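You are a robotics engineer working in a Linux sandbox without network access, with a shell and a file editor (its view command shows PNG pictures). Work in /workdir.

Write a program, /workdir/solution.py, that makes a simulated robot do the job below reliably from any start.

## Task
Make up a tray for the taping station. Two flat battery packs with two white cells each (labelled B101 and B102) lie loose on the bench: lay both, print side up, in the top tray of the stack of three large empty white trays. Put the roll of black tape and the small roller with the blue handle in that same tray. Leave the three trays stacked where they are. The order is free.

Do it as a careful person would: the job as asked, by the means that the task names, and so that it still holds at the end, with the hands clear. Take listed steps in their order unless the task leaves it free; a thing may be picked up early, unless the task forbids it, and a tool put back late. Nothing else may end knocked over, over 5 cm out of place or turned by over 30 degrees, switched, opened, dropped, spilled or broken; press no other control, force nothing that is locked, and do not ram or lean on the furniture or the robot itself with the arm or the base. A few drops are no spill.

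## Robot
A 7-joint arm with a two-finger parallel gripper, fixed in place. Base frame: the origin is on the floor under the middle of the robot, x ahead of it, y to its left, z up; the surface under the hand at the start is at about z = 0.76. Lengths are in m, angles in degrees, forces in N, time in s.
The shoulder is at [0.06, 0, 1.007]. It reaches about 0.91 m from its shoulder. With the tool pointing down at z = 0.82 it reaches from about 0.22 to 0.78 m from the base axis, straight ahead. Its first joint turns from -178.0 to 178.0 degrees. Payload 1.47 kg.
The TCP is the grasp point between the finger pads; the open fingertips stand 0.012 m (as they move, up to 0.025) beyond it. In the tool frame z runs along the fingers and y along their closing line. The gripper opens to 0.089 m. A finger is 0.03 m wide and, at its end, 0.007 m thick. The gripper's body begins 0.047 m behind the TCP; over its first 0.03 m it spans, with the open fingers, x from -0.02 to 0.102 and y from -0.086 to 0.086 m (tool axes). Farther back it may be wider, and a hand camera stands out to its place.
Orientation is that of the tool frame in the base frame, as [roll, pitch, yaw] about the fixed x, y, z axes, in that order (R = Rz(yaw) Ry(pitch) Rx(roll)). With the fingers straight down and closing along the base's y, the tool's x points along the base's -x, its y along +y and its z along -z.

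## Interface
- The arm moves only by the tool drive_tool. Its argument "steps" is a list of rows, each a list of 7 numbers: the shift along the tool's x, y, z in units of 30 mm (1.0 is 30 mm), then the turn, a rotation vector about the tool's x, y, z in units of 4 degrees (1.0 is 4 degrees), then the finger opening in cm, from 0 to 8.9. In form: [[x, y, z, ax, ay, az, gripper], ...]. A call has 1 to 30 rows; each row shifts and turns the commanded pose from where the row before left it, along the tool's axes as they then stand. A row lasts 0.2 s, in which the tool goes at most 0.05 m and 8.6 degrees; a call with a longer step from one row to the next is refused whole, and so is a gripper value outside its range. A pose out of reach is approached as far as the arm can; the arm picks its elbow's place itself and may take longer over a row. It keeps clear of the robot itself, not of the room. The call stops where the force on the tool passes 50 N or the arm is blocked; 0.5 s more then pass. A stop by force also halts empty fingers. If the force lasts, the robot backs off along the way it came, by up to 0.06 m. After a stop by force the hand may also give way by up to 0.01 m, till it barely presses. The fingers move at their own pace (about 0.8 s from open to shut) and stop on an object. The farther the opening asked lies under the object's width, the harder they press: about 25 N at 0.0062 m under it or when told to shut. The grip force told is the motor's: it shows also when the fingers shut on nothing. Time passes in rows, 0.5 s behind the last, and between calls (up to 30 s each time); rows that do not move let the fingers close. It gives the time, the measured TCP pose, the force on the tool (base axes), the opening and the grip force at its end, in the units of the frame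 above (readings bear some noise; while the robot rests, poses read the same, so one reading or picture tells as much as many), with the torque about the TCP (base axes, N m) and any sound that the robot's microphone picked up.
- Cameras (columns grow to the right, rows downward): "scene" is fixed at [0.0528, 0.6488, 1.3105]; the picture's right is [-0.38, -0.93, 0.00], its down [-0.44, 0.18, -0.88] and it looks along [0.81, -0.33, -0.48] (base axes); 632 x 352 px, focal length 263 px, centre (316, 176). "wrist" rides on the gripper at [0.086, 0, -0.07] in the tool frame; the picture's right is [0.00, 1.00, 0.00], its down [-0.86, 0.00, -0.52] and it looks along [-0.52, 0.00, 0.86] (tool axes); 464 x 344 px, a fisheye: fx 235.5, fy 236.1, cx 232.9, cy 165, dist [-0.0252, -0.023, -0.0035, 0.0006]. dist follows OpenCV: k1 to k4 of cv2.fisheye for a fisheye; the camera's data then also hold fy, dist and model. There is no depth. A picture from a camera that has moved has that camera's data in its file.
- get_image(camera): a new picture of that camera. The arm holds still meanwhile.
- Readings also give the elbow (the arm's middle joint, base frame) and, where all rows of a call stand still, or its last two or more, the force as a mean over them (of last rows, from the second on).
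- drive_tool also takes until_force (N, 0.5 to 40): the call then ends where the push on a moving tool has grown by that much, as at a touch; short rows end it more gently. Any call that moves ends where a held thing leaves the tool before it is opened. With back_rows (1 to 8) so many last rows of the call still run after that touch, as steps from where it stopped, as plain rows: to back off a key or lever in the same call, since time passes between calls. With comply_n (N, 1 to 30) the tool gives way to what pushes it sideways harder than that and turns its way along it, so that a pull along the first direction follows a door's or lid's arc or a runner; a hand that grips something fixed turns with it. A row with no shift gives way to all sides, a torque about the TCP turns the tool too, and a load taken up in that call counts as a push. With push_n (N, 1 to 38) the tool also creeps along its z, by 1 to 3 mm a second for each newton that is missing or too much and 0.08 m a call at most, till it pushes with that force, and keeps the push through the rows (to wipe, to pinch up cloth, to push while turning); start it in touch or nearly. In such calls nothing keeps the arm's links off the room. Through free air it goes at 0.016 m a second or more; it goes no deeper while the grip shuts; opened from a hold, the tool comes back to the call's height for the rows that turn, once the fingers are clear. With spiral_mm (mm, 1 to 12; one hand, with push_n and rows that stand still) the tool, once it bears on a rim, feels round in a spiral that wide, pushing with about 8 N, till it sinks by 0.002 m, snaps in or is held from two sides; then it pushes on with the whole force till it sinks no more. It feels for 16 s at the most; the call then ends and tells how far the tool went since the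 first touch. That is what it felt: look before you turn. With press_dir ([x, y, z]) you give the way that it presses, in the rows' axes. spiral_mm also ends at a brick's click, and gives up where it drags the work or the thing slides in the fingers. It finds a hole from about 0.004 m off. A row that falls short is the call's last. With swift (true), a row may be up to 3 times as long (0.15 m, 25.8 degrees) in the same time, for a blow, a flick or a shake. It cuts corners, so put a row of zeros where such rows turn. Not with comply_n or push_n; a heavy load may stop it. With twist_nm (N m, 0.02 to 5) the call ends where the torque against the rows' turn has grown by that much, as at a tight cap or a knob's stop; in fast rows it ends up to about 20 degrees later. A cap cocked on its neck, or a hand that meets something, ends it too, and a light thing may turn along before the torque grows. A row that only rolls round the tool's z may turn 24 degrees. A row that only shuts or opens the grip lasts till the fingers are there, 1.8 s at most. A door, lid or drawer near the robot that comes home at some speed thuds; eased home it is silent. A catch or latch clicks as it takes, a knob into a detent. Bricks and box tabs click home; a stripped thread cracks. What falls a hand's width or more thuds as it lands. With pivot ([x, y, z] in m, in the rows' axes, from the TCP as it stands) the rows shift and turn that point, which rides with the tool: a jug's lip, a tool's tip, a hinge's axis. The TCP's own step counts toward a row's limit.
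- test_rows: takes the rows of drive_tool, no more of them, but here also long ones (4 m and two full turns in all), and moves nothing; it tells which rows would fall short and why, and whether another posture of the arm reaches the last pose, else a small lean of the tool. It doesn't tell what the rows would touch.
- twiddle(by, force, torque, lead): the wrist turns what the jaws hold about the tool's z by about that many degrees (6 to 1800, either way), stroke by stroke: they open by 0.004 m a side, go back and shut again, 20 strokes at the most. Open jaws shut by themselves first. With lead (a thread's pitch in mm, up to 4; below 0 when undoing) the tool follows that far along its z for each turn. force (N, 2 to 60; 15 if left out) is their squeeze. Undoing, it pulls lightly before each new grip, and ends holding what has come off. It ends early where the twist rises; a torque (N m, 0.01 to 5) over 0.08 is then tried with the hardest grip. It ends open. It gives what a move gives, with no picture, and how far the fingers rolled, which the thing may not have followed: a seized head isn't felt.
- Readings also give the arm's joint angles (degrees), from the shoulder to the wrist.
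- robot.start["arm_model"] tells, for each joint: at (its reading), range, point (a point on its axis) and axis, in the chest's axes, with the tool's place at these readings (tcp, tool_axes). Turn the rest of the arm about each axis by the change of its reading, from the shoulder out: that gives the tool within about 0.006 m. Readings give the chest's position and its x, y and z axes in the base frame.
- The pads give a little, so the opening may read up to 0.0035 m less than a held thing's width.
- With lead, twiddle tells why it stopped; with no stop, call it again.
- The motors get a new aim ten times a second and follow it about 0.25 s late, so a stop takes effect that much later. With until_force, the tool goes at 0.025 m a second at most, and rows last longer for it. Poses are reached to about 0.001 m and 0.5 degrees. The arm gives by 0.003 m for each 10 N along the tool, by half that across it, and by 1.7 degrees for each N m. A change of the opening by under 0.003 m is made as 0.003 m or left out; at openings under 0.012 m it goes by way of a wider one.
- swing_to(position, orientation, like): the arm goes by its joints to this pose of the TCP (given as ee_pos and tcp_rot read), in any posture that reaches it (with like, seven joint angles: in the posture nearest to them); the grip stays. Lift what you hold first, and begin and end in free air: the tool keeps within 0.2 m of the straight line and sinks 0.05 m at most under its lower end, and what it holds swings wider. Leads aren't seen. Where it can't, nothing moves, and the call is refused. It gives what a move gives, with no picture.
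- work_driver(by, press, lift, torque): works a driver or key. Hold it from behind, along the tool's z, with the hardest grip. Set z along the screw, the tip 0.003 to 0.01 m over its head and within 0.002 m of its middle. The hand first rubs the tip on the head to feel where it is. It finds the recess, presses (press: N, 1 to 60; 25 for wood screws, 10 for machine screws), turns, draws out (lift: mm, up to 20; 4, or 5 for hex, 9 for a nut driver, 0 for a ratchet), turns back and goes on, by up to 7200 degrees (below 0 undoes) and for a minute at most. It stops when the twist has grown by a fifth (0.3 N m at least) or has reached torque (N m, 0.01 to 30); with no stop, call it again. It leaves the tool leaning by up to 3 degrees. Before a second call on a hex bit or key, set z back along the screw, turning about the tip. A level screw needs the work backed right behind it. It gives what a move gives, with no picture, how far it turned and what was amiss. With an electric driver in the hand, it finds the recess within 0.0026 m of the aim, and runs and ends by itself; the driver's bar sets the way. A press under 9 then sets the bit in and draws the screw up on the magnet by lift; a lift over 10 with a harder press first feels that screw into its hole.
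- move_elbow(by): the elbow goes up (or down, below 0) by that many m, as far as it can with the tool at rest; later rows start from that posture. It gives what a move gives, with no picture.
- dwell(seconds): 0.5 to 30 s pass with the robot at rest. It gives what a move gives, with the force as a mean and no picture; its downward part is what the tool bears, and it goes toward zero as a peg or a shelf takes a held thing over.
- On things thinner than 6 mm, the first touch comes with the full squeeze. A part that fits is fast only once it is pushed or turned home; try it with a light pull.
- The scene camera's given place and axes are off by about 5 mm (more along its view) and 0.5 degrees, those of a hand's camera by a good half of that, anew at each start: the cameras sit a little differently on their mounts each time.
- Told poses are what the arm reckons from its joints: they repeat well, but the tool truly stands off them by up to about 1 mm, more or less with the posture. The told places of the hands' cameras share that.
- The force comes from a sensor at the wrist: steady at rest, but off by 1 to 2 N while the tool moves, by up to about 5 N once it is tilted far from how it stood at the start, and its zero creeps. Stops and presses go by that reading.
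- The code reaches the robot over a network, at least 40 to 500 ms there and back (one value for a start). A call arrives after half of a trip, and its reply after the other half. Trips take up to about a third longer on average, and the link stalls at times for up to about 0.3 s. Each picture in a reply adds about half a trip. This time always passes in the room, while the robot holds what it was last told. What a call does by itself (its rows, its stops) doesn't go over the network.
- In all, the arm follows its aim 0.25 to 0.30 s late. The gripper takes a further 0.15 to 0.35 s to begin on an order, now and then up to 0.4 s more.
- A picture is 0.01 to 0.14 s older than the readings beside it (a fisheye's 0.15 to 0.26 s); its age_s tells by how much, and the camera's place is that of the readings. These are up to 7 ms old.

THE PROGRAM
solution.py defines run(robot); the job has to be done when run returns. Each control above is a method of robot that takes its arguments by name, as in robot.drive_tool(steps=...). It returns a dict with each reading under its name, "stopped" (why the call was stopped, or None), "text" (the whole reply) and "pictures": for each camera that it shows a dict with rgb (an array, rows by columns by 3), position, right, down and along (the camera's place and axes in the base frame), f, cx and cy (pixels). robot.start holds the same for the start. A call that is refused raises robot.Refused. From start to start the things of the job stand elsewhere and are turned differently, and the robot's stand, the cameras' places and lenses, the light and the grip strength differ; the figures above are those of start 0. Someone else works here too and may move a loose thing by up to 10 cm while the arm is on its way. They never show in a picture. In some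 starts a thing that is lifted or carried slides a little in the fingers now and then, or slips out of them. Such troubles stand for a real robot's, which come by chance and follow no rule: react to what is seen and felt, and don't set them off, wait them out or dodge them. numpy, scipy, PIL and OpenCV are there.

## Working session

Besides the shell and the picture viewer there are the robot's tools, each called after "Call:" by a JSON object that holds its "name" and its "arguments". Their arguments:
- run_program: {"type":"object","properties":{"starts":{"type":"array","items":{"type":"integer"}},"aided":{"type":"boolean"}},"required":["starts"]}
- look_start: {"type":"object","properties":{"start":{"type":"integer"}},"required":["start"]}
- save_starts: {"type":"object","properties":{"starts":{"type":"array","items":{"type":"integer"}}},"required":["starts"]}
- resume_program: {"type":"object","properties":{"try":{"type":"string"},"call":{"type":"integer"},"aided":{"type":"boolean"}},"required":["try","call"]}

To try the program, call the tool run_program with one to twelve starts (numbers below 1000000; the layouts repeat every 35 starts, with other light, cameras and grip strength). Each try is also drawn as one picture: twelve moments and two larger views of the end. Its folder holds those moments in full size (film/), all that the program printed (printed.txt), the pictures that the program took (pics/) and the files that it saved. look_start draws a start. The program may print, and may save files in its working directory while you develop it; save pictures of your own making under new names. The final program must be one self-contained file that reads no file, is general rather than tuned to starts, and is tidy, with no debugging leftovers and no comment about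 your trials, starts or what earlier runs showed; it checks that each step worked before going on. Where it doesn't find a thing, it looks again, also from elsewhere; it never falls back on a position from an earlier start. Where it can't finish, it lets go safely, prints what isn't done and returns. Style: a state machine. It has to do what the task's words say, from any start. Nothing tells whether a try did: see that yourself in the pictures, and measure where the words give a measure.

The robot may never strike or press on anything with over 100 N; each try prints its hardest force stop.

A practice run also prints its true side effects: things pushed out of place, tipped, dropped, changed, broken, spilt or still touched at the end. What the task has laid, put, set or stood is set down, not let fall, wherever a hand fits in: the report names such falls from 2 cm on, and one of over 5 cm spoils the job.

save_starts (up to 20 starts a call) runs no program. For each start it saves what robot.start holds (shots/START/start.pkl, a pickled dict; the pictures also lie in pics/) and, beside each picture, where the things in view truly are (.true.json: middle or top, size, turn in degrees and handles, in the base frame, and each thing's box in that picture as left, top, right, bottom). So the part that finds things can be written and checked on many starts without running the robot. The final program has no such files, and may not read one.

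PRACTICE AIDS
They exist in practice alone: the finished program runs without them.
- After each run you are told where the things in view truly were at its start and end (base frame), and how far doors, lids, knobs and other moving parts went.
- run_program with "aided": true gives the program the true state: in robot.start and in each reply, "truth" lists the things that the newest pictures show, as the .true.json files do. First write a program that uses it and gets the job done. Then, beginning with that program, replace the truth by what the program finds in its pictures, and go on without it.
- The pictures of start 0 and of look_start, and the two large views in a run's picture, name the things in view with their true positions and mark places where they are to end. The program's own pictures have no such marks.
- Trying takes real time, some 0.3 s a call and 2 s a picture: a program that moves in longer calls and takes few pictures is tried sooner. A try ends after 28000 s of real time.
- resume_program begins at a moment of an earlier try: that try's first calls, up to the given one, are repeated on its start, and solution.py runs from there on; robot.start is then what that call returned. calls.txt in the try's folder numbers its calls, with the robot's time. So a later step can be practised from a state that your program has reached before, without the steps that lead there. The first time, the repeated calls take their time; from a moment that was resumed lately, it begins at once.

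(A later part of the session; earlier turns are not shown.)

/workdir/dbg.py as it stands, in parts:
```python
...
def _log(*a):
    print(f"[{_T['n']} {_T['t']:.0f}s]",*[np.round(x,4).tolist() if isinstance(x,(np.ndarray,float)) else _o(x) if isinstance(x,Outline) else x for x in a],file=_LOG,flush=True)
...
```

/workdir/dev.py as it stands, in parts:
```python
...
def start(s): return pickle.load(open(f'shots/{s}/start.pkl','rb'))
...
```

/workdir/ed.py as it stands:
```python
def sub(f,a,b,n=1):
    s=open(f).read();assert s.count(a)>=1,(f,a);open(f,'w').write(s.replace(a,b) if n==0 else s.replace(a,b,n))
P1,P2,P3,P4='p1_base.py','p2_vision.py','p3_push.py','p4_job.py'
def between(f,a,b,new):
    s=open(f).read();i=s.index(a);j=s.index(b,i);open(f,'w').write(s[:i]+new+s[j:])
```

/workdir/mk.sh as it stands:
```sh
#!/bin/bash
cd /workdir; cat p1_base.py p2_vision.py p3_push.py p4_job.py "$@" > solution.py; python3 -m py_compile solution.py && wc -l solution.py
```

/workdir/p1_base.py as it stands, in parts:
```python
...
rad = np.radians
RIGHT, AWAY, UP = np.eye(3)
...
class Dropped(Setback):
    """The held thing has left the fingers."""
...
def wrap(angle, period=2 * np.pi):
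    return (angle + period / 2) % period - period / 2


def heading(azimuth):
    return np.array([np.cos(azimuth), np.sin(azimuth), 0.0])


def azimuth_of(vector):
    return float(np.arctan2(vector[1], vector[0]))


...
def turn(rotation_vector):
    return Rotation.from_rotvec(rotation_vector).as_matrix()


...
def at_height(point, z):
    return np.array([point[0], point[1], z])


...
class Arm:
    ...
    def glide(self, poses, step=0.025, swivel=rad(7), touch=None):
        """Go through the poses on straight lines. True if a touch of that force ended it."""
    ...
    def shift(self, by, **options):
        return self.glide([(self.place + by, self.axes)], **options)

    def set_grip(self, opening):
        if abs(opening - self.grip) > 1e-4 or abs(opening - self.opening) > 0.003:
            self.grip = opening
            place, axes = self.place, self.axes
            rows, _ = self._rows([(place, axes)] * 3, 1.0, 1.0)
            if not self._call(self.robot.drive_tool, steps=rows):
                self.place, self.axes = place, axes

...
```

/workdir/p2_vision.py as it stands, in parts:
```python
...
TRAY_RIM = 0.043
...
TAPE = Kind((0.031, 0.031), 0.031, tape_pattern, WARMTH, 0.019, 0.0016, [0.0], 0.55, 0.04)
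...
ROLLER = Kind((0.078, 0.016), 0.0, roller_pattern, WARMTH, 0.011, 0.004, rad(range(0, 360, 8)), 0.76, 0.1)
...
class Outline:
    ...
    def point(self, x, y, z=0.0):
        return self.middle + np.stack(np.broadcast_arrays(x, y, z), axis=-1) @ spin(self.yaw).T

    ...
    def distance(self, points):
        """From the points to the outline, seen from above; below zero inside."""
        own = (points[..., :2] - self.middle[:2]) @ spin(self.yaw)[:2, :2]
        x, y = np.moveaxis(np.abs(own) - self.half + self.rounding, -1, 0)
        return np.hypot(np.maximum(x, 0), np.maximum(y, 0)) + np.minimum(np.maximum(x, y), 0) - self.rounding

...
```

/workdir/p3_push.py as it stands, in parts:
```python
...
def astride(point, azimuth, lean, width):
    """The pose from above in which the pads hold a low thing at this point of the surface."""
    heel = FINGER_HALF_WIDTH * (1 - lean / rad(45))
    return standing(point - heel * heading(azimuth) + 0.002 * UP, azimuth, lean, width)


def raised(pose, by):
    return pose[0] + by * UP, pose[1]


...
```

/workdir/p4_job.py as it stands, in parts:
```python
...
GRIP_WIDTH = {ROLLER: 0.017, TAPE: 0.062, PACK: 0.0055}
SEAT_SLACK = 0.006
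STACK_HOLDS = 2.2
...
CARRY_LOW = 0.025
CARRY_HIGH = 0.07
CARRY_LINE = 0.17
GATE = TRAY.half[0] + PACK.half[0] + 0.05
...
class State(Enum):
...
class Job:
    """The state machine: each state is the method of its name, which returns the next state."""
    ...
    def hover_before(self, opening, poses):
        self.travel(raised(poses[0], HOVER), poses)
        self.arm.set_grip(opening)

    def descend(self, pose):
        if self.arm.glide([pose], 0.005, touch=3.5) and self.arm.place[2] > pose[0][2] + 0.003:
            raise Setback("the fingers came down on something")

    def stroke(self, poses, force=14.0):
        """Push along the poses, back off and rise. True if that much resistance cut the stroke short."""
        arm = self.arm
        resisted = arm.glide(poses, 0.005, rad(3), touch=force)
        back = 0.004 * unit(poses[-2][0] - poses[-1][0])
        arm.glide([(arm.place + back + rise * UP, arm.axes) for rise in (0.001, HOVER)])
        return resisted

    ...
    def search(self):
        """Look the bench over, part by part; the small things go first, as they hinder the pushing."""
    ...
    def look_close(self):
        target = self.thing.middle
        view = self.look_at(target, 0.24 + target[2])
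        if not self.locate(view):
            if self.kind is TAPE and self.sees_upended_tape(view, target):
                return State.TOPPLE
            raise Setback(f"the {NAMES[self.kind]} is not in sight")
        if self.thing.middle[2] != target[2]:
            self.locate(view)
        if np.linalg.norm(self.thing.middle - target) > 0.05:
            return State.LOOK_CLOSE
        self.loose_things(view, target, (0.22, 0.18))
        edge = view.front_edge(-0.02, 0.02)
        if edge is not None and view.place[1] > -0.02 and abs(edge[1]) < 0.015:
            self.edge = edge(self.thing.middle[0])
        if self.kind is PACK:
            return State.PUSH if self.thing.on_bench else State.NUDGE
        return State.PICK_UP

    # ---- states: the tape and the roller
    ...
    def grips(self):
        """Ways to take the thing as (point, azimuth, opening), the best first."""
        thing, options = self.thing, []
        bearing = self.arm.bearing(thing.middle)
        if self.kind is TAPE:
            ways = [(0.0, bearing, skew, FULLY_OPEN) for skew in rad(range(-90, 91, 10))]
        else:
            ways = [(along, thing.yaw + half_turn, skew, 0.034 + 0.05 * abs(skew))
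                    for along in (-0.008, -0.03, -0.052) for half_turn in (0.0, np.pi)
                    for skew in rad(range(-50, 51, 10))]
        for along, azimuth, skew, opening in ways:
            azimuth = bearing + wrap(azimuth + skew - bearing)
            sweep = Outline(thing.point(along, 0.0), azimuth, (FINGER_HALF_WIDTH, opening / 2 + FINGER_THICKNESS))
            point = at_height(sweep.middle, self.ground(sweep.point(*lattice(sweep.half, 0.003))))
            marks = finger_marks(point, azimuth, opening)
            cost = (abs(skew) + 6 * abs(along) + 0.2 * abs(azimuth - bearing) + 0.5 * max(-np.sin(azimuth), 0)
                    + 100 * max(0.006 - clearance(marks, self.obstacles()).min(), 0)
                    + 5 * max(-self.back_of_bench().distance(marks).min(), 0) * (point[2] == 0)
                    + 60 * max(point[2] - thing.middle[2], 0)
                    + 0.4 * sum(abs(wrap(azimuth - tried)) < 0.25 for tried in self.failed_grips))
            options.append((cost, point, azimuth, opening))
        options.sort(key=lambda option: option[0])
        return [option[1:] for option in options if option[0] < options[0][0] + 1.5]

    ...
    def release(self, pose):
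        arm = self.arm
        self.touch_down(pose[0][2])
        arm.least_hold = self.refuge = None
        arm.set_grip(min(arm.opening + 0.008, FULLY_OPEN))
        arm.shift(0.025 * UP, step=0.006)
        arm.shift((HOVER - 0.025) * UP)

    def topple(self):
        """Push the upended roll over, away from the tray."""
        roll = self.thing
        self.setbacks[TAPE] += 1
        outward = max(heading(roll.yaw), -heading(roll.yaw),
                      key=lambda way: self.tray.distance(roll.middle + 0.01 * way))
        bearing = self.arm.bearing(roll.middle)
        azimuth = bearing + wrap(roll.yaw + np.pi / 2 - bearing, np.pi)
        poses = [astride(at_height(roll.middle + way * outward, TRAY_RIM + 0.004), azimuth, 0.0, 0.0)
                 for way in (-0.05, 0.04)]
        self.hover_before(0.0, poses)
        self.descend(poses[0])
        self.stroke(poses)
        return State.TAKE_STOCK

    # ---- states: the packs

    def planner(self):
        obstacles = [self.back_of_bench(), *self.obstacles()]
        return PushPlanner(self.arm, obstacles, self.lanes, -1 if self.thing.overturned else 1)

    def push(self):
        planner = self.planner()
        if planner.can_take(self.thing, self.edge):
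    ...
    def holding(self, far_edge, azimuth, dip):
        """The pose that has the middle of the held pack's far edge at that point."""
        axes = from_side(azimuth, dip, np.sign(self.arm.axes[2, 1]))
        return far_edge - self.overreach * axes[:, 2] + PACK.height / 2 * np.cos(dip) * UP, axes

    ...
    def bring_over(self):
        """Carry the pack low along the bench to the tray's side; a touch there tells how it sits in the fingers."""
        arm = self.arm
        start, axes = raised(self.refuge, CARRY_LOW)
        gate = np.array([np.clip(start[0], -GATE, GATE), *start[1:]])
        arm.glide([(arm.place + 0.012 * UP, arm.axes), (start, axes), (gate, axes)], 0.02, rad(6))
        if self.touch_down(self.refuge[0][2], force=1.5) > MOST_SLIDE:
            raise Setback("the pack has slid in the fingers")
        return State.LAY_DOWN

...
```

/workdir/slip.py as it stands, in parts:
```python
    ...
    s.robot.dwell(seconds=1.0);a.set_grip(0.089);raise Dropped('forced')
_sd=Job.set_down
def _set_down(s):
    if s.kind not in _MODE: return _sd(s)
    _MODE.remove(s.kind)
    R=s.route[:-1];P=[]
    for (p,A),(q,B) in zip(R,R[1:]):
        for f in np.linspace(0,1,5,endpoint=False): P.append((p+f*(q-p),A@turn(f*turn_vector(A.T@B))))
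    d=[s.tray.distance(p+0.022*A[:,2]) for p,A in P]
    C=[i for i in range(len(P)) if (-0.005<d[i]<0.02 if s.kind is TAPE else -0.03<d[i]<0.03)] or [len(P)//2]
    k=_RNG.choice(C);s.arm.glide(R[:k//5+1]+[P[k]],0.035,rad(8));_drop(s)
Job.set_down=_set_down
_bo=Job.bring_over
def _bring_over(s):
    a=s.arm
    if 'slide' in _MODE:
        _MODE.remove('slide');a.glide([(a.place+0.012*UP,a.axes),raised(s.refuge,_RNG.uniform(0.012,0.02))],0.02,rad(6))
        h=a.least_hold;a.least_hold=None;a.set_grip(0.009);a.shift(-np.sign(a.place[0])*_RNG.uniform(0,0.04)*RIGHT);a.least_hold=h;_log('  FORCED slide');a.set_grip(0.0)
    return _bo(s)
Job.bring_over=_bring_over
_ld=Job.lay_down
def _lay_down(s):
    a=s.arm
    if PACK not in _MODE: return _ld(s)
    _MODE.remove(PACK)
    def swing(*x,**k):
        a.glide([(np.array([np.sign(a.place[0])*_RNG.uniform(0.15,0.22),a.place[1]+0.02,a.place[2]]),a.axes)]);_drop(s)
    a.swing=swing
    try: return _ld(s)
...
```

```bash
cd /workdir && grep -H "  stop " runs/0[1-3]*/log.txt | grep -v "as much as" | cut -c1-220
```

```text
runs/014_start0/log.txt:[129 303s]    stop drive_tool stopped in row 5: the held thing left the tool; the commanded pose is  [0.6378, 0.1031, 0.8525] [0.3, -0.3, -0.4] 0.008
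runs/015_start14/log.txt:[18 31s]    stop drive_tool stopped in row 10: the held thing left the tool; the commanded pose is [0.7483, 0.2052, 0.8604] [-0.2, -0.9, 0.3] 0.0
runs/015_start19/log.txt:[65 116s]    stop drive_tool stopped in row 9: the held thing left the tool; the commanded pose is  [0.5429, -0.5332, 0.86] [-0.2, -0.5, -0.1] 0.0
runs/015_start19/log.txt:[66 117s]    stop drive_tool stopped in row 1: the held thing left the tool; the commanded pose is  [0.5429, -0.5333, 0.8715] [-0.2, -0.6, 0.3] 0.0
runs/015_start19/log.txt:[230 438s]    stop swing_to the held thing left the tool; the commanded pose is now the measured o [0.5458, 0.1765, 0.9018] [-0.4, -0.2, -0.3] 0.0
runs/021_start11/log.txt:[16 27s]    stop drive_tool stopped in row 5: the held thing left the tool; the commanded pose is  [0.5678, -0.4276, 0.8443] [-0.3, -0.1, -0.1] 0.0
runs/021_start2/log.txt:[18 31s]    stop drive_tool stopped in row 6: the held thing left the tool; the commanded pose is  [0.5644, -0.2528, 0.8567] [0.2, -0.2, -0.2] 0.0
runs/021_start2/log.txt:[45 78s]    stop drive_tool stopped in row 11: the held thing left the tool; the commanded pose is [0.6254, -0.1448, 0.8561] [0.2, -0.5, -0.2] 0.0
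runs/021_start9/log.txt:[221 445s]    stop drive_tool stopped in row 5: the held thing left the tool; the commanded pose is  [0.187, 0.5864, 0.8748] [-0.3, -0.2, -0.3] 0.0
runs/022_start1/log.txt:[18 30s]    stop drive_tool stopped in row 9: the held thing left the tool; the commanded pose is  [0.6641, -0.1974, 0.8621] [0.1, 0.3, -0.1] 0.0
runs/023_start12/log.txt:[111 211s]    stop drive_tool stopped in row 5: the held thing left the tool; the commanded pose is  [0.5057, -0.4755, 0.8728] [-0.9, 0.5, 0.2] 0.0
runs/023_start12/log.txt:[172 318s]    stop drive_tool stopped in row 14: the held thing left the tool; the commanded pose is [0.7082, -0.061, 0.8526] [-0.4, 0.8, 0.6] 0.0059
runs/023_start15/log.txt:[17 26s]    stop drive_tool stopped in row 4: the held thing left the tool; the commanded pose is  [0.6033, -0.3797, 0.8622] [-0.1, -0.5, -1.2] 0.0
runs/023_start20/log.txt:[18 35s]    stop drive_tool stopped in row 8: the held thing left the tool; the commanded pose is  [0.5971, -0.2954, 0.8624] [-0.1, -0.1, -0.1] 0.0
runs/023_start20/log.txt:[33 64s]    stop drive_tool stopped in row 7: the held thing left the tool; the commanded pose is  [0.6063, -0.3004, 0.8622] [-0.2, -0.5, -0.1] 0.0
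runs/023_start5/log.txt:[117 222s]    stop drive_tool stopped in row 7: the held thing left the tool; the commanded pose is  [0.5288, 0.131, 0.8527] [-0.1, 0.5, 0.4] 0.0384
runs/023_start5/log.txt:[179 343s]    stop drive_tool stopped in row 5: the held thing left the tool; the commanded pose is  [0.5061, 0.3395, 0.8789] [-0.2, -0.4, -0.1] 0.0
runs/024_start23/log.txt:[18 29s]    stop drive_tool stopped in row 7: the held thing left the tool; the commanded pose is  [0.67, -0.2097, 0.8613] [0.0, -0.9, -0.3] 0.0
runs/025_start34/log.txt:[17 29s]    stop drive_tool stopped in row 5: the held thing left the tool; the commanded pose is  [0.664, -0.2581, 0.8624] [0.2, -1.2, -0.9] 0.0
runs/025_start4/log.txt:[242 469s]    stop drive_tool stopped in row 18: the held thing left the tool; the commanded pose is [0.5078, -0.3828, 0.9022] [-0.5, 0.1, 0.1] 0.0
runs/025_start4/log.txt:[452 818s]    stop drive_tool stopped in row 20: the held thing left the tool; the commanded pose is [0.5083, 0.1924, 0.8593] [-0.9, 0.2, 0.0] 0.0
runs/027_start27/log.txt:[142 278s]    stop drive_tool stopped in row 14: the held thing left the tool; the commanded pose is [0.5565, -0.3829, 0.8998] [0.5, 0.2, -0.8] 0.0
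runs/027_start34/log.txt:[323 652s]    stop drive_tool stopped in row 20: the held thing left the tool; the commanded pose is [0.6079, 0.194, 0.8976] [-0.2, -0.8, -0.9] 0.0
runs/030_start23/log.txt:[336 635s]    stop drive_tool stopped in row 17: the force on the tool passed its limit at 50 N (the [0.6084, 0.2702, 0.8522] [0.0, 0.5, -0.4] 0.006
```

```bash
cd /workdir && cat > e_.py <<'E'
from ed import *
sub(P4,"start, axes = raised(self.refuge, CARRY_LOW)","start, axes = raised(self.refuge, CARRY_PACK)")
sub(P4,"CARRY_HIGH = 0.07\n","CARRY_PACK = 0.04\nCARRY_HIGH = 0.07\n")
E
python3 e_.py; cat tp.py; OMP_NUM_THREADS=1 python3 tq.py 5; grep -h "no longer where\|did not get the" runs/02[1-9]*/printed.txt runs/03*/printed.txt | cut -c1-70 | sort | uniq -c; ls -d runs/02[1-57]* runs/030* | wc -l
```

```text
from fake import *
import time,sys
exec(open('p2_vision.py').read());exec(open('p3_push.py').read())
def setup(st):
    f=Fake(st);f.verbose=False;a=Arm(f);c,u,n=dev.bench(st);a.move_frame(np.array([*(c-0.265*n),0]),azimuth_of(u))
    def o(t,K):
        p,R=a.in_bench(np.array(t['centre']),spin(rad(t['yaw'])));return Outline(at_height(p,0),azimuth_of(R[:,0]),K.half,K.rounding)
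    T=dev.truth(st)
    return a,{K:[o(t,K) for t in T if t['name']==n] for n,K in(('plain battery pack',PACK),('insulating tape',TAPE),('tape roller',ROLLER))}
OBS=[Outline(np.array([0,.265,0]),0,TRAY.half),Outline(np.array([0,.765,0]),0,(2,.5)),Outline(np.array([-1.15,.5,0]),0,(.5,.48))]
if __name__=='__main__':
  for st in range(35):
    a,T=setup(st);L=open_lanes(a);P=PushPlanner(a,OBS,L);out=[]
    for pack in T[PACK]:
        n=0;t0=time.time();s=''
        while n<12:
            z,w=np.array([complex(*pack.middle[:2])]),np.exp([1j*pack.yaw])
            if P._lined_up(z,w,0.01)[0]: break
            r=P._search(z,w,0.015)
            if r is None: r=P._search(z,w,0.003);s+='m'
            if r is None: s+='FAIL';break
            poses=P._poses(z[0],w[0],*r);s+='L' if poses[0][1][2,2]>-0.9 else 'u'
            if not any(a.follow(q,poses) is not None for _,q in a.postures(*raised(poses[0],0.05))): s+='!'
            z=z+w*P.shifts[r[0],r[1]];w=w*P.turns[r[0],r[1]];pack=Outline(as_point(z[0]),np.angle(w[0]),PACK.half);n+=1
        e=edge_pose(a,np.array([pack.middle[0],-0.06,0]),np.pi/2);Q=a.postures(*e)
        out.append(f"{s} u{pack.middle[0]:.2f} v{pack.middle[1]:.2f} lean{np.degrees(P._rake_lean(z[0]+0.06j,0.01) or 0):.0f} {np.degrees(Q[0][1]).round().astype(int) if Q else None} {(time.time()-t0)/max(n,1):.1f}s")
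    print(st,*out,sep=' | ')
own 70 [ 0  3 12 13 15 14  9  3  0  1]
moved 140 [ 0  3 25 22 25 28 18 11  0  1]
   moved 10 [0.572 0.054] 171  FAIL[0.572 0.054] 171
   moved 11 [0.54  0.146] -68 4 FAIL[0.6   0.069] -40
   moved 11 [0.609 0.152] -92  FAIL[0.609 0.152] -92
   moved 14 [0.538 0.156] 131  FAIL[0.538 0.156] 131
   moved 19 [0.508 0.095] -173  FAIL[0.508 0.095] -173
   moved 20 [0.557 0.184] -172  FAIL[0.557 0.184] -172
   moved 23 [0.518 0.13 ] -173  FAIL[0.518 0.13 ] -173
fell 70 [ 0  3 16 28 19  2]
   fell 13 [0.253 0.198] 178  FAIL[0.253 0.198] 178
   fell 29 [-0.249  0.191] -171  FAIL[-0.249  0.191] -171
      1 BRING_OVER: the hand did not get there (stopped in row 17: the force o
     41 NUDGE: the battery pack is no longer where it was seen
      5 PICK_UP: the fingers did not get the roll of tape
     11 PICK_UP: the fingers did not get the roller
     12 PICK_UP: the roll of tape is no longer where it was seen
      6 PICK_UP: the roller is no longer where it was seen
     21 PUSH: the battery pack is no longer where it was seen
      1 SET_DOWN: the hand did not get there (stopped in row 7: the held thing
45
```

```bash
cd /workdir && cat > mv.py <<'E'
import re,glob,sys,numpy as np
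for f in sorted(sum([glob.glob(g+'/log.txt') for g in sys.argv[1:]],[])):
    L=open(f).read().split('\n');last=None
    for i,l in enumerate(L):
        m=re.search(r'true (\w+)\((-?\d+),(-?\d+),(-?\d+)d[^)]*\)$',l)
        if m: last=m
        if 'SETBACK' in l and ('no longer' in l or 'did not get the ' in l or 'came down' in l) and last:
            n=next((m for x in L[i:] for m in [re.search(r'true (\w+)\((-?\d+),(-?\d+),(-?\d+)d[^)]*\)$',x)] if m and m[1]==last[1]),None)
            if n:
                d=np.hypot(int(n[2])-int(last[2]),int(n[3])-int(last[3]))
                if d>15: print(f[5:-8],l.split(']')[0],l.split('SETBACK')[1][:32],last.groups(),n.groups()[1:],round(d))
E
python3 mv.py 'runs/015*' 'runs/02*' 'runs/03*'
```

```text
021_start11 [102 210s  the fingers came down on someth ('pack', '308', '119', '-136') ('342', '98', '-123') 40
021_start2 [31 53s  the fingers came down on someth ('roller', '279', '42', '-116') ('312', '80', '-126') 50
021_start33 [130 259s  the fingers did not get the rol ('tape', '-461', '214', '40') ('-552', '216', '34') 91
023_start12 [17 27s  the fingers did not get the rol ('roller', '263', '168', '-174') ('264', '211', '-138') 43
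023_start13 [15 28s  the fingers did not get the rol ('roller', '296', '232', '18') ('247', '215', '18') 52
023_start5 [17 30s  the fingers did not get the rol ('roller', '215', '78', '48') ('251', '137', '28') 69
024_start23 [127 230s  the fingers did not get the rol ('tape', '-234', '157', '61') ('-308', '222', '65') 98
024_start31 [18 26s  the fingers did not get the rol ('roller', '335', '92', '56') ('327', '157', '4') 65
025_start6 [33 52s  the fingers came down on someth ('roller', '170', '175', '-96') ('243', '200', '-68') 77
025_start6 [143 272s  the fingers did not get the rol ('tape', '-284', '82', '101') ('-199', '93', '102') 86
027_start27 [264 503s  the fingers did not get the rol ('tape', '-229', '39', '-24') ('-198', '117', '-25') 84
027_start34 [155 302s  the roll of tape is no longer w ('tape', '-263', '27', '19') ('-186', '50', '20') 80
030_start23 [225 418s  the fingers did not get the rol ('tape', '-233', '158', '61') ('-184', '120', '63') 62
```

```bash
cd /workdir && grep -H -B2 "SETBACK.*no longer" runs/02[357]*/log.txt runs/03*/log.txt | grep -v "^--" | cut -c6-190 | grep -v "seen (" | head -50
```

```text
025_start6/log.txt-[306 596s]   true roller(243,200,-68d z12 t177)
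025_start6/log.txt-[306 596s] PICK_UP
025_start6/log.txt:[308 598s]   SETBACK the roller is no longer where it was seen [-25.0, 44.0, 1.0, 64.0, -0.0, 72.0, -46.0] [0.2381, 0.2133, 0.1402]
025_start6/log.txt-[325 624s]   true roller(243,200,-68d z12 t177)
025_start6/log.txt-[325 624s] PICK_UP
025_start6/log.txt:[327 627s]   SETBACK the roller is no longer where it was seen [-25.0, 44.0, 0.0, 64.0, 0.0, 72.0, -47.0] [0.2369, 0.2134, 0.1402]
025_start6/log.txt-[344 656s]   true roller(243,200,-68d z12 t177)
025_start6/log.txt-[344 656s] PICK_UP
025_start6/log.txt:[346 659s]   SETBACK the roller is no longer where it was seen [-24.0, 44.0, -0.0, 64.0, 0.0, 72.0, -7.0] [0.2368, 0.2133, 0.1402]
025_start6/log.txt-[361 686s]   true roller(243,200,-68d z12 t177)
025_start6/log.txt-[361 686s] PICK_UP
025_start6/log.txt:[363 690s]   SETBACK the roller is no longer where it was seen [-23.0, 45.0, -3.0, 63.0, 2.0, 72.0, 132.0] [0.2373, 0.2136, 0.1402]
025_start6/log.txt-[378 718s]   true roller(243,200,-68d z12 t177)
025_start6/log.txt-[378 718s] PICK_UP
025_start6/log.txt:[380 721s]   SETBACK the roller is no longer where it was seen [-25.0, 44.0, 0.0, 64.0, -0.0, 72.0, -66.0] [0.2374, 0.2131, 0.1402]
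025_start6/log.txt-[397 750s]   true roller(243,200,-68d z12 t177)
025_start6/log.txt-[397 750s] PICK_UP
025_start6/log.txt:[399 754s]   SETBACK the roller is no longer where it was seen [-23.0, 44.0, -3.0, 64.0, 3.0, 72.0, 112.0] [0.2372, 0.2131, 0.1402]
027_start32/log.txt-[235 418s]   true tape(-168,135,-162d z25 t34)
027_start32/log.txt-[235 418s] PICK_UP
027_start32/log.txt:[237 421s]   SETBACK the roll of tape is no longer where it was seen [8.0, 20.0, 1.0, 111.0, -0.0, 49.0, -69.0] [-0.1732, 0.1358, 0.0927]
027_start34/log.txt-[153 300s]   true tape(-263,27,19d z9 t0)
027_start34/log.txt-[153 300s] PICK_UP
027_start34/log.txt:[155 302s]   SETBACK the roll of tape is no longer where it was seen [18.0, 6.0, 2.0, 134.0, 0.0, 24.0, 0.0] [-0.263, 0.0257, 0.0959]
030_start23/log.txt-[126 236s]   true pack(243,136,170d z19 t9)
030_start23/log.txt-[126 236s]   stroke 10 6
030_start23/log.txt:[129 242s]   SETBACK the battery pack is no longer where it was seen [-25.0, 54.0, -0.0, 56.0, 0.0, 59.0, 2.0] [0.221, 0.2216, 0.0967]
```

```bash
cd /workdir && cat > e_.py <<'E'
from ed import *
sub(P4,"TOPPLE","SHOVE",0)
between(P4,"    def topple(self):","    # ---- states: the packs",'''    def away_from_tray(self, azimuth):
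        return max(heading(azimuth), -heading(azimuth),
                   key=lambda way: self.tray.distance(self.thing.middle + 0.01 * way))

    def hemmed_in(self):
        """Whether a grip has failed on a roller whose handle lies close along the tray's side."""
        gaps = self.tray.distance(self.thing.point(np.array(HANDLE_GRIPS), 0.0))
        return self.kind is ROLLER and bool(self.failed_grips) and 0 < gaps.min() and gaps.max() < 0.045

    def shove(self):
        """Topple an upended roll, or push the roller's handle out from the tray to make room for a finger."""
        thing = self.thing
        self.setbacks[self.kind] += 1
        self.failed_grips.clear()
        if self.kind is TAPE:
            outward = self.away_from_tray(thing.yaw)
            points = [at_height(thing.middle + way * outward, TRAY_RIM + 0.004) for way in (-0.05, 0.05)]
        else:
            outward = self.away_from_tray(thing.yaw + np.pi / 2)
            aside = max(0.023 - self.tray.distance(thing.point(-0.1, 0.0)), 0.0)
            points = [at_height(thing.point(along, 0.0) + (aside + out) * outward, 0.001)
                      for along, out in [(-0.1, 0.0), (-0.08, 0.0), (-0.045, 0.035)]]
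        bearing = self.arm.bearing(thing.middle)
        azimuth = bearing + wrap(thing.yaw + np.pi / 2 - bearing, np.pi)
        poses = [astride(point, azimuth, 0.0, 0.0) for point in points]
        self.hover_before(0.0, poses)
        self.descend(poses[0])
        self.stroke(poses)
        return State.TAKE_STOCK

''')
sub(P4,"        return State.PICK_UP\n","        return State.SHOVE if self.hemmed_in() else State.PICK_UP\n")
sub(P4,"for along in (-0.008, -0.03, -0.052) for","for along in HANDLE_GRIPS for")
sub(P4,"SEAT_SLACK = ","HANDLE_GRIPS = (-0.008, -0.03, -0.052)\nSEAT_SLACK = ")
s=open('slip.py').read()
s=s[:s.index("_sd=Job.set_down")]+'''_sd=Job.set_down
def _set_down(s):
    if s.kind not in _MODE: return _sd(s)
    _MODE.remove(s.kind);a=s.arm
    lean=np.arccos(min(1,-a.axes[2,2]));az=azimuth_of(a.axes[:,0]);az+=wrap(np.pi/2-s.thing.yaw,np.pi)
    p=np.array([0.2,_RNG.uniform(0.12,0.17),0]);P=astride(p,az,lean,0.017)
    a.glide([(a.place+0.02*UP,a.axes),raised(P,0.02)]);s.release(P)
    P=[astride(np.array([u,p[1],0]),np.pi/2,0,0) for u in(0.235,0.015+_RNG.uniform(0.16,0.172))]
    s.hover_before(0.0,P);s.descend(P[0]);s.stroke(P);_log('  FORCED hem');raise Dropped('forced')
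Job.set_down=_set_down
_bo=Job.bring_over
def _bring_over(s):
    a=s.arm
    if 'slide' in _MODE:
        _MODE.remove('slide');P=s.holding(np.array([s.refuge[0][0],CARRY_LINE-0.03,0.0]),np.pi/2,rad(65));h0=_RNG.uniform(0.015,0.023)
        a.glide([(a.place+0.012*UP,a.axes),raised(P,h0)],0.02,rad(6))
        h=a.least_hold;a.least_hold=None;a.set_grip(0.009);a.least_hold=h;_log('  FORCED slide');a.set_grip(0.0)
        if _RNG.random()<0.7:
            a.least_hold=None;a.set_grip(0.009);R=a.axes;a.glide([(a.place,R@turn([0,rad(_RNG.choice([-20,20])),0]))]);a.least_hold=h;a.set_grip(0.0);a.shift(0.03*UP);_log('  FORCED skew')
    return _bo(s)
Job.bring_over=_bring_over
_run=run
def run(robot):
    global _RNG,_MODE
    _RNG=np.random.default_rng(int(_h.md5(robot.start['pictures']['wrist']['rgb'].tobytes()).hexdigest()[:8],16))
    _MODE=[ROLLER,'slide'];_run(robot)
'''
open('slip2.py','w').write(s)
E
python3 e_.py; ./mk.sh dbg.py slip2.py
```

```text
1672 solution.py
```

Call:
{"name": "run_program", "arguments": {"starts": [35,37,38,41,57], "aided": true}}

```text
start 35: the program ran to its end; ended at 691 s after 334 calls; force stops 0; side effects: none; picture: runs/032_start35/film.png
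truly, at the start (base frame, m): plain battery pack middle [0.548, 0.344, 0.763], turned 2.0 degrees; large tray middle [0.665, -0.095, 0.794], turned -90.0 degrees; plain battery pack middle [0.581, -0.543, 0.763], turned -103.0 degrees; insulating tape middle [0.597, 0.192, 0.769], turned -17.0 degrees; tape roller middle [0.603, -0.391, 0.769], turned -12.0 degrees; large battery tray middle [0.665, -0.095, 0.781], turned -90.0 degrees; large battery tray middle [0.665, -0.095, 0.768], turned -90.0 degrees; tape strip middle [0.682, -0.272, 0.761], turned -89.0 degrees; tape strip middle [0.7, -0.271, 0.761], turned -89.0 degrees; tape strip middle [0.718, -0.271, 0.761], turned -89.0 degrees; tape strip middle [0.736, -0.27, 0.761], turned -89.0 degrees; tape strip middle [0.754, -0.27, 0.761], turned -89.0 degrees; tape strip middle [0.684, -0.342, 0.761], turned -89.0 degrees
truly, at the end (base frame, m): plain battery pack middle [0.613, -0.072, 0.792], turned 90.0 degrees; large tray middle [0.665, -0.095, 0.794], turned -90.0 degrees; plain battery pack middle [0.8, -0.073, 0.792], turned 90.0 degrees; insulating tape middle [0.709, -0.053, 0.798], turned -45.0 degrees; tape roller middle [0.755, -0.195, 0.798], turned 0.0 degrees; laid tape strip middle [0.573, -0.02, 0.795], turned 90.0 degrees; large battery tray middle [0.665, -0.095, 0.781], turned -90.0 degrees; large battery tray middle [0.665, -0.095, 0.768], turned -90.0 degrees; lead of pack b one zero one middle [0.738, 0.001, 0.791], turned to -0.6 degrees (shut 0.0, open 90.0); laid tape strip middle [0.761, -0.021, 0.795], turned 90.0 degrees; tape strip middle [0.682, -0.272, 0.761], turned -89.0 degrees; roller wheel middle [0.82, -0.195, 0.802], turned to 18.1 degrees (shut 0.0, open 360.0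); tape strip middle [0.7, -0.271, 0.761], turned -89.0 degrees; tape strip middle [0.718, -0.271, 0.761], turned -89.0 degrees; tape strip middle [0.736, -0.27, 0.761], turned -89.0 degrees; tape strip middle [0.754, -0.27, 0.761], turned -89.0 degrees
truly, parts that move: roller wheel turns from 0 (shut) to 360 (open) degrees: -0 at the start, -0 to 18.1 on the way, 18.1 at the end; lead of pack b one zero one turns from 0 (shut) to 90 (open) degrees: -0.9 at the start, -2.8 to 7.8 on the way, -0.6 at the end; right margin of the tape sheet turns from 0 (shut) to 90 (open) degrees: -0 at the start, -0 to -0 on the way, -0 at the end; left margin of the tape sheet turns from 0 (shut) to 90 (open) degrees: -0 at the start, -0 to -0 on the way, -0 at the end; probe clamp lever turns from -3 (shut) to 80 (open) degrees: 80 at the start, 80 to 80 on the way, 80 at the end; lead of pack b one zero two turns from 0 (shut) to 90 (open) degrees: -0.9 at the start, -3.2 to 2.4 on the way, -1.2 at the end; lead of pack b one zero seven turns from 0 (shut) to 90 (open) degrees: -0.4 at the start, -0.4 to -0.4 on the way, -0.4 at the end; left margin of the part-used tape sheet turns from 0 (shut) to 90 (open) degrees: -0 at the start, -0 to -0 on the way, -0 at the end
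SET_DOWN: it slipped out of the fingers
LAY_DOWN: it slipped out of the fingers
SET_DOWN: it slipped out of the fingers
BRING_OVER: it slipped out of the fingers
The tray is made up.

start 37: the program ran to its end; ended at 655 s after 336 calls; force stops 0; side effects: none; picture: runs/032_start37/film.png
truly, at the start (base frame, m): plain battery pack middle [0.543, 0.39, 0.763], turned 81.0 degrees; large tray middle [0.715, -0.045, 0.794], turned -90.0 degrees; plain battery pack middle [0.589, -0.505, 0.763], turned -147.0 degrees; insulating tape middle [0.671, 0.318, 0.769], turned -68.0 degrees; tape roller middle [0.529, -0.303, 0.769], turned 118.0 degrees; roller wheel middle [0.499, -0.245, 0.772], turned to -0.0 degrees (shut 0.0, open 360.0); laid tape strip middle [0.566, -0.566, 0.766], turned -147.0 degrees
truly, at the end (base frame, m): plain battery pack middle [0.663, -0.022, 0.792], turned 90.0 degrees; large tray middle [0.715, -0.045, 0.794], turned -90.0 degrees; plain battery pack middle [0.847, -0.021, 0.792], turned 90.0 degrees; insulating tape middle [0.761, -0.118, 0.798], turned -95.0 degrees; tape roller middle [0.584, -0.201, 0.769], turned -175.0 degrees; laid tape strip middle [0.623, 0.03, 0.795], turned 90.0 degrees; lead of pack b one zero two middle [0.6, 0.053, 0.791], turned to -1.2 degrees (shut 0.0, open 90.0); large battery tray middle [0.715, -0.045, 0.781], turned -90.0 degrees; large battery tray middle [0.715, -0.045, 0.768], turned -90.0 degrees; lead of pack b one zero one middle [0.784, 0.054, 0.792], turned to 1.9 degrees (shut 0.0, open 90.0); laid tape strip middle [0.807, 0.031, 0.795], turned 90.0 degrees; roller wheel middle [0.52, -0.206, 0.772], turned to -1.9 degrees (shut 0.0, open 360.0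); tape strip middle [0.732, -0.222, 0.761], turned -89.0 degrees; tape strip middle [0.75, -0.221, 0.761], turned -89.0 degrees; tape strip middle [0.768, -0.221, 0.761], turned -89.0 degrees; tape strip middle [0.786, -0.22, 0.761], turned -89.0 degrees
truly, parts that move: roller wheel turns from 0 (shut) to 360 (open) degrees: -0 at the start, -1.9 to 1.8 on the way, -1.9 at the end; lead of pack b one zero one turns from 0 (shut) to 90 (open) degrees: -0.9 at the start, -2.7 to 2.4 on the way, 1.9 at the end; right margin of the tape sheet turns from 0 (shut) to 90 (open) degrees: -0 at the start, -0 to -0 on the way, -0 at the end; left margin of the tape sheet turns from 0 (shut) to 90 (open) degrees: -0 at the start, -0 to -0 on the way, -0 at the end; probe clamp lever turns from -3 (shut) to 80 (open) degrees: 80 at the start, 80 to 80 on the way, 80 at the end; tester start button slides from 0 (shut) to 4 (open) mm: -0 at the start, -0 to -0 on the way, -0 at the end; lead of pack b one zero two turns from 0 (shut) to 90 (open) degrees: -0.9 at the start, -3 to -0.8 on the way, -1.2 at the end; lead of pack b one zero seven turns from 0 (shut) to 90 (open) degrees: -0.4 at the start, -0.4 to -0.4 on the way, -0.4 at the end
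SET_DOWN: forced
BRING_OVER: the pack has slid in the fingers
Not done: a roller is not in the tray.

start 38: the program ran to its end; ended at 663 s after 351 calls; force stops 0; side effects: none; picture: runs/032_start38/film.png
truly, at the start (base frame, m): plain battery pack middle [0.531, 0.371, 0.763], turned -170.0 degrees; large tray middle [0.715, -0.045, 0.794], turned -90.0 degrees; plain battery pack middle [0.579, -0.549, 0.763], turned 11.0 degrees; insulating tape middle [0.586, 0.196, 0.769], turned 167.0 degrees; tape roller middle [0.632, -0.39, 0.769], turned -90.0 degrees; tape strip middle [0.732, -0.222, 0.761], turned -89.0 degrees; large battery tray middle [0.715, -0.045, 0.781], turned -90.0 degrees; tape strip middle [0.734, -0.292, 0.761], turned -89.0 degrees; tape strip middle [0.75, -0.221, 0.761], turned -89.0 degrees; large battery tray middle [0.715, -0.045, 0.768], turned -90.0 degrees; tape strip middle [0.752, -0.292, 0.761], turned -89.0 degrees; tape strip middle [0.768, -0.221, 0.761], turned -89.0 degrees; roller wheel middle [0.632, -0.455, 0.773], turned to -0.3 degrees (shut 0.0, open 360.0); tape strip middle [0.77, -0.291, 0.761], turned -89.0 degrees; tape strip middle [0.786, -0.22, 0.761], turned -89.0 degrees; tape strip middle [0.788, -0.291, 0.761], turned -89.0 degrees
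truly, at the end (base frame, m): plain battery pack middle [0.663, -0.023, 0.792], turned 90.0 degrees; large tray middle [0.715, -0.045, 0.794], turned -90.0 degrees; plain battery pack middle [0.85, -0.023, 0.792], turned 90.0 degrees; insulating tape middle [0.759, -0.001, 0.798], turned 147.0 degrees; tape roller middle [0.6, -0.2, 0.769], turned -177.0 degrees; laid tape strip middle [0.623, 0.029, 0.795], turned 90.0 degrees; lead of pack b one zero two middle [0.6, 0.052, 0.791], turned to -1.2 degrees (shut 0.0, open 90.0); large battery tray middle [0.715, -0.045, 0.781], turned -90.0 degrees; large battery tray middle [0.715, -0.045, 0.768], turned -90.0 degrees; lead of pack b one zero one middle [0.787, 0.051, 0.792], turned to 1.9 degrees (shut 0.0, open 90.0); laid tape strip middle [0.811, 0.029, 0.795], turned 90.0 degrees; roller wheel middle [0.535, -0.204, 0.772], turned to 0.3 degrees (shut 0.0, open 360.0); tape strip middle [0.732, -0.222, 0.761], turned -89.0 degrees; tape strip middle [0.75, -0.221, 0.761], turned -89.0 degrees; tape strip middle [0.768, -0.221, 0.761], turned -89.0 degrees; tape strip middle [0.786, -0.22, 0.761], turned -89.0 degrees
truly, parts that move: roller wheel turns from 0 (shut) to 360 (open) degrees: -0.3 at the start, -2.2 to 0.3 on the way, 0.3 at the end; lead of pack b one zero two turns from 0 (shut) to 90 (open) degrees: -0.9 at the start, -2.6 to -0.9 on the way, -1.2 at the end; right margin of the tape sheet turns from 0 (shut) to 90 (open) degrees: -0 at the start, -0 to -0 on the way, -0 at the end; lead of pack b one zero one turns from 0 (shut) to 90 (open) degrees: -1.2 at the start, -2.7 to 2.4 on the way, 1.9 at the end; left margin of the tape sheet turns from 0 (shut) to 90 (open) degrees: -0 at the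 start, -0 to -0 on the way, -0 at the end; probe clamp lever turns from -3 (shut) to 80 (open) degrees: 80 at the start, 80 to 80 on the way, 80 at the end; tester power switch turns from 0 (shut) to 90 (open) degrees: 0 at the start, 0 to 0 on the way, 0 at the end; emergency stop knob slides from 0 (shut) to 8 (open) mm: 0 at the start, 0 to 0 on the way, 0 at the end
SET_DOWN: forced
PICK_UP: the roller is no longer where it was seen
PICK_UP: the fingers did not get the roller
PICK_UP: the fingers did not get the roller
PICK_UP: the roller is no longer where it was seen
BRING_OVER: the pack has slid in the fingers
Not done: the roller does not lie flat in the tray.

start 41: the program ran to its end; ended at 571 s after 302 calls; force stops 0; side effects: none; picture: runs/032_start41/film.png
truly, at the start (base frame, m): plain battery pack middle [0.567, 0.414, 0.763], turned -148.0 degrees; large tray middle [0.715, -0.045, 0.794], turned -90.0 degrees; plain battery pack middle [0.546, -0.307, 0.763], turned -170.0 degrees; insulating tape middle [0.532, 0.241, 0.769], turned 11.0 degrees; tape roller middle [0.666, -0.456, 0.769], turned 161.0 degrees; laid tape strip middle [0.502, -0.355, 0.766], turned -170.0 degrees; large battery tray middle [0.715, -0.045, 0.781], turned -90.0 degrees; large battery tray middle [0.715, -0.045, 0.768], turned -90.0 degrees; lead of pack b one zero one middle [0.484, -0.382, 0.762], turned to -0.9 degrees (shut 0.0, open 90.0); tape strip middle [0.732, -0.222, 0.761], turned -89.0 degrees; tape strip middle [0.75, -0.221, 0.761], turned -89.0 degrees; tape strip middle [0.768, -0.221, 0.761], turned -89.0 degrees; tape strip middle [0.734, -0.292, 0.761], turned -89.0 degrees; roller wheel middle [0.604, -0.435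, 0.772], turned to -0.0 degrees (shut 0.0, open 360.0); tape strip middle [0.752, -0.292, 0.761], turned -89.0 degrees; tape strip middle [0.786, -0.22, 0.761], turned -89.0 degrees
truly, at the end (base frame, m): plain battery pack middle [0.663, -0.023, 0.792], turned 90.0 degrees; large tray middle [0.715, -0.045, 0.794], turned -90.0 degrees; plain battery pack middle [0.849, -0.02, 0.792], turned 90.0 degrees; insulating tape middle [0.76, -0.001, 0.798], turned -16.0 degrees; tape roller middle [0.807, -0.143, 0.798], turned -179.0 degrees; laid tape strip middle [0.624, 0.029, 0.795], turned 90.0 degrees; lead of pack b one zero two middle [0.6, 0.052, 0.791], turned to -1.2 degrees (shut 0.0, open 90.0); large battery tray middle [0.715, -0.045, 0.781], turned -90.0 degrees; roller wheel middle [0.742, -0.145, 0.801], turned to -37.2 degrees (shut 0.0, open 360.0); large battery tray middle [0.715, -0.045, 0.768], turned -90.0 degrees; lead of pack b one zero one middle [0.787, 0.054, 0.791], turned to -1.2 degrees (shut 0.0, open 90.0); laid tape strip middle [0.81, 0.032, 0.795], turned 90.0 degrees; tape strip middle [0.732, -0.222, 0.761], turned -89.0 degrees; tape strip middle [0.75, -0.221, 0.761], turned -89.0 degrees; tape strip middle [0.768, -0.221, 0.761], turned -89.0 degrees; tape strip middle [0.786, -0.22, 0.761], turned -89.0 degrees
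truly, parts that move: lead of pack b one zero one turns from 0 (shut) to 90 (open) degrees: -0.9 at the start, -2.6 to 2.4 on the way, -1.2 at the end; roller wheel turns from 0 (shut) to 360 (open) degrees: -0 at the start, -37.6 to 10.4 on the way, -37.2 at the end; right margin of the tape sheet turns from 0 (shut) to 90 (open) degrees: -0 at the start, -0 to -0 on the way, -0 at the end; left margin of the tape sheet turns from 0 (shut) to 90 (open) degrees: -0 at the start, -0 to -0 on the way, -0 at the end; probe clamp lever turns from -3 (shut) to 80 (open) degrees: 80 at the start, 80 to 80 on the way, 80 at the end; tester power switch turns from 0 (shut) to 90 (open) degrees: 0 at the start, 0 to 0 on the way, 0 at the end; tester mode dial turns from 0 (shut) to 90 (open) degrees: 0 at the start, 0 to 0 on the way, 0 at the end; lead of pack b one zero two turns from 0 (shut) to 90 (open) degrees: -0.9 at the start, -2.6 to -0.9 on the way, -1.2 at the end
SET_DOWN: the fingers came down on something
BRING_OVER: the pack has slid in the fingers
The tray is made up.

start 57: the program ran to its end; ended at 737 s after 392 calls; force stops 0; side effects: none; picture: runs/032_start57/film.png
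truly, at the start (base frame, m): plain battery pack middle [0.616, 0.424, 0.763], turned -160.0 degrees; large tray middle [0.765, -0.045, 0.794], turned -90.0 degrees; plain battery pack middle [0.677, -0.478, 0.763], turned -91.0 degrees; insulating tape middle [0.686, 0.213, 0.769], turned 36.0 degrees; tape roller middle [0.546, -0.358, 0.769], turned -62.0 degrees; laid tape strip middle [0.581, 0.369, 0.766], turned -160.0 degrees
truly, at the end (base frame, m): plain battery pack middle [0.713, -0.021, 0.792], turned 90.0 degrees; large tray middle [0.765, -0.045, 0.794], turned -90.0 degrees; plain battery pack middle [0.9, -0.022, 0.792], turned 90.0 degrees; insulating tape middle [0.809, -0.002, 0.798], turned 17.0 degrees; tape roller middle [0.855, -0.144, 0.798], turned 0.0 degrees; laid tape strip middle [0.674, 0.031, 0.795], turned 90.0 degrees; lead of pack b one zero two middle [0.65, 0.054, 0.791], turned to -0.6 degrees (shut 0.0, open 90.0); large battery tray middle [0.765, -0.045, 0.781], turned -90.0 degrees; large battery tray middle [0.765, -0.045, 0.768], turned -90.0 degrees; lead of pack b one zero one middle [0.838, 0.052, 0.791], turned to -1.2 degrees (shut 0.0, open 90.0); laid tape strip middle [0.861, 0.03, 0.795], turned 90.0 degrees; tape strip middle [0.782, -0.222, 0.761], turned -89.0 degrees; roller wheel middle [0.92, -0.145, 0.802], turned to 25.9 degrees (shut 0.0, open 360.0); tape strip middle [0.8, -0.221, 0.761], turned -89.0 degrees; tape strip middle [0.818, -0.221, 0.761], turned -89.0 degrees; tape strip middle [0.836, -0.22, 0.761], turned -89.0 degrees
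truly, parts that move: roller wheel turns from 0 (shut) to 360 (open) degrees: -0 at the start, -0 to 26 on the way, 25.9 at the end; lead of pack b one zero one turns from 0 (shut) to 90 (open) degrees: -0.9 at the start, -2.7 to 0.5 on the way, -1.2 at the end; right margin of the tape sheet turns from 0 (shut) to 90 (open) degrees: -0 at the start, -0 to -0 on the way, -0 at the end; left margin of the tape sheet turns from 0 (shut) to 90 (open) degrees: -0 at the start, -0 to -0 on the way, -0 at the end; probe clamp lever turns from -3 (shut) to 80 (open) degrees: 80 at the start, 80 to 80 on the way, 80 at the end; tester start button slides from 0 (shut) to 4 (open) mm: -0 at the start, -0 to -0 on the way, -0 at the end; lead of pack b one zero two turns from 0 (shut) to 90 (open) degrees: -0.9 at the start, -3.3 to -0.6 on the way, -0.6 at the end; lead of pack b one zero seven turns from 0 (shut) to 90 (open) degrees: -0.4 at the start, -0.4 to -0.4 on the way, -0.4 at the end
SET_DOWN: it slipped out of the fingers
BRING_OVER: the pack has slid in the fingers
BRING_OVER: it slipped out of the fingers
The tray is made up.
```

```bash
cd /workdir && for s in 37 38; do grep -A26 "FORCED hem" runs/032_start$s/log.txt | cut -c1-150; echo; done; for s in 35 37 38 41 57; do grep -A22 "FORCED slide" runs/032_start$s/log.txt | grep "FORCED\|early\|SETB\|SOUND\|inhand let\|stop\|true pack([^)]*)$" | cut -c1-150; echo; done; grep -c SHOVE runs/032*/log.txt
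```

```text
[29 56s]   FORCED hem
[29 56s] RECOVER
[31 59s] TAKE_STOCK
[34 63s]   seen (1,263,-0d)
[34 63s]   true tray(2,262,-0d z34 t0) roller(158,131,-85d z9 t0)
[34 63s] SEARCH
[36 66s]   loose (459,137,-58d) clutter (437,353,90d)[0.07 0.12]
[38 68s]   seen (460,135,-58d)
[38 68s]   true pack(462,135,-57d z3 t0)
[38 68s]   stroke 25 8
[43 80s]   early -0.0005
[46 90s]   want (380,98,-92d) lean 20 open 0.0
[49 94s]   seen (374,97,-83d)
[49 94s]   true pack(375,97,-83d z3 t0)
[49 94s]   stroke 0 10
[54 105s]   early -0.0005
[57 118s]   want (450,73,-131d) lean 52 open 0.0
[60 122s]   seen (460,76,-124d)
[60 122s]   true pack(461,75,-124d z3 t0)
[60 122s]   stroke 24 6
[66 141s]   want (410,127,-147d) lean 0 open 0.0
[69 145s]   seen (408,130,-148d)
[69 145s]   true pack(410,128,-147d z3 t0)
[69 145s]   stroke 0 7
[74 157s]   early -0.0004
[77 167s]   want (423,75,179d) lean 45 open 0.0
[80 171s]   seen (427,69,-177d)

[28 54s]   FORCED hem
[28 54s] RECOVER
[30 57s] TAKE_STOCK
[33 62s]   seen (0,262,-0d)
[33 62s]   true tray(1,261,-0d z34 t0) tape(-240,132,-103d z9 t0) roller(156,146,-87d z9 t0)
[35 65s]   seen (156,151,-86d)
[35 65s]   true roller(156,146,-87d z9 t0)
[35 65s] PICK_UP
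[37 67s]   SETBACK the roller is no longer where it was seen [-22.0, 17.0, 1.0, 111.0, 9.0, 39.0, -32.0] [0.1555, 0.1566, 0.1432]
[37 67s] RECOVER
[37 67s] TAKE_STOCK
[39 69s]   seen (-1,262,-0d)
[39 69s]   true tray(1,261,-0d z34 t0) tape(-240,132,-103d z9 t0) roller(156,146,-87d z9 t0)
[41 71s]   seen (156,151,-86d)
[41 71s]   true roller(156,146,-87d z9 t0)
[41 71s] SHOVE
[46 85s] TAKE_STOCK
[49 90s]   seen (0,262,-0d)
[49 90s]   true tray(1,261,-0d z34 t0) tape(-240,132,-103d z9 t0) roller(156,146,-87d z9 t0)
[51 92s]   seen (155,150,-87d)
[51 92s]   true roller(156,146,-87d z9 t0)
[51 92s] PICK_UP
[55 102s]   SETBACK the fingers did not get the roller [-24.0, 24.0, 3.0, 114.0, 11.0, 29.0, -34.0] [0.1551, 0.1563, 0.0732]
[55 102s] RECOVER
[57 105s] TAKE_STOCK
[60 109s]   seen (0,262,-0d)
[60 109s]   true tray(1,261,-0d z34 t0) tape(-240,132,-103d z9 t0) roller(156,146,-87d z9 t0)

[133 287s]   FORCED slide
[136 295s]   early 0.0107
[138 298s]    stop drive_tool stopped in row 4: the held thing left the tool; the commanded pose is  [0.5065, -0.3809, 0.9009] [0.5, -0.1, 0.1] 0.0
[138 298s]   SETBACK it slipped out of the fingers [-50.0, 14.0, 4.0, 121.0, 72.0, 32.0, -16.0] [0.2872, 0.1048, 0.1409]
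[147 313s]   true pack(283,76,-176d z3 t0)
[152 324s]   early -0.0004
[157 335s]   true pack(311,74,178d z3 t0)
[162 346s]   early -0.0003

[103 218s]   FORCED slide
[108 227s]   FORCED skew
[110 232s]   early 0.0328
[110 232s]   SETBACK the pack has slid in the fingers [-44.0, 20.0, 7.0, 119.0, 82.0, 24.0, -22.0] [0.2884, 0.1033, 0.1019]
[113 235s]   inhand let_down [-21.0, -0.0, 64.0] at [408.0, 148.0, 87.0] -166 tilt 45 [-49.0, 32.0, -2.0, 96.0, 64.0, 38.0, -8.0]
[114 238s]   early 0.0312
[130 267s]   true pack(416,176,-173d z3 t0)
[135 279s]   early -0.0005
[140 292s]   true pack(332,161,-177d z3 t0)
[145 303s]   early -0.0004

[167 321s]   FORCED slide
[172 330s]   FORCED skew
[174 334s]   early 0.0336
[174 334s]   SETBACK the pack has slid in the fingers [-48.0, 20.0, 11.0, 119.0, 81.0, 22.0, -21.0] [0.2877, 0.1033, 0.1024]
[177 336s]   inhand let_down [-25.0, 1.0, 62.0] at [317.0, 147.0, 88.0] -166 tilt 45 [-49.0, 22.0, 7.0, 112.0, 70.0, 29.0, -12.0]
[178 338s]   early 0.0301
[194 365s]   true pack(328,175,-174d z3 t0)
[199 375s]   early 0.0003
[204 387s]   true pack(442,170,-179d z3 t0)
[209 397s]   early -0.0
[210 403s]    stop drive_tool stopped in row 27: the force on the tool changed by as much as was ask [0.5691, -0.4853, 0.7863] [0.2, 0.1, -0.1] 0.0595

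[119 227s]   FORCED slide
[124 236s]   FORCED skew
[126 240s]   early 0.0351
[126 240s]   SETBACK the pack has slid in the fingers [-42.0, 20.0, 6.0, 120.0, 83.0, 24.0, -22.0] [0.2858, 0.1038, 0.1034]
[129 243s]   inhand let_down [24.0, 2.0, 64.0] at [417.0, 147.0, 87.0] 166 tilt 46 [-47.0, 28.0, -1.0, 103.0, 67.0, 35.0, -10.0]
[130 246s]   early 0.0334
[146 272s]   true pack(409,181,169d z3 t0)
[151 282s]   early 0.0002
[156 293s]   true pack(477,161,173d z3 t0)
[162 304s]   early 0.0002

[144 288s]   FORCED slide
[147 296s]   early 0.0151
[147 296s]   SETBACK the pack has slid in the fingers [-38.0, 28.0, 5.0, 110.0, 83.0, 21.0, -19.0] [0.2878, 0.1029, 0.0843]
[150 298s]   inhand let_down [1.0, 1.0, 66.0] at [409.0, 148.0, 67.0] -180 tilt 46 [-43.0, 37.0, -3.0, 92.0, 66.0, 34.0, -6.0]
[151 301s]   early 0.0139
[166 326s]   true pack(409,133,-180d z3 t0)
[171 335s]   early 0.0003
[172 341s]    stop drive_tool stopped in row 27: the force on the tool changed by as much as was ask [0.5834, -0.4511, 0.7865] [0.2, 1.1, -0.3] 0.0596
[176 347s]   true pack(409,23,-180d z3 t0)
[181 358s]   early 0.0004
[186 365s]   true pack(408,13,-180d z3 t0)

runs/032_start35/log.txt:0
runs/032_start37/log.txt:0
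runs/032_start38/log.txt:4
runs/032_start41/log.txt:0
runs/032_start57/log.txt:0
```

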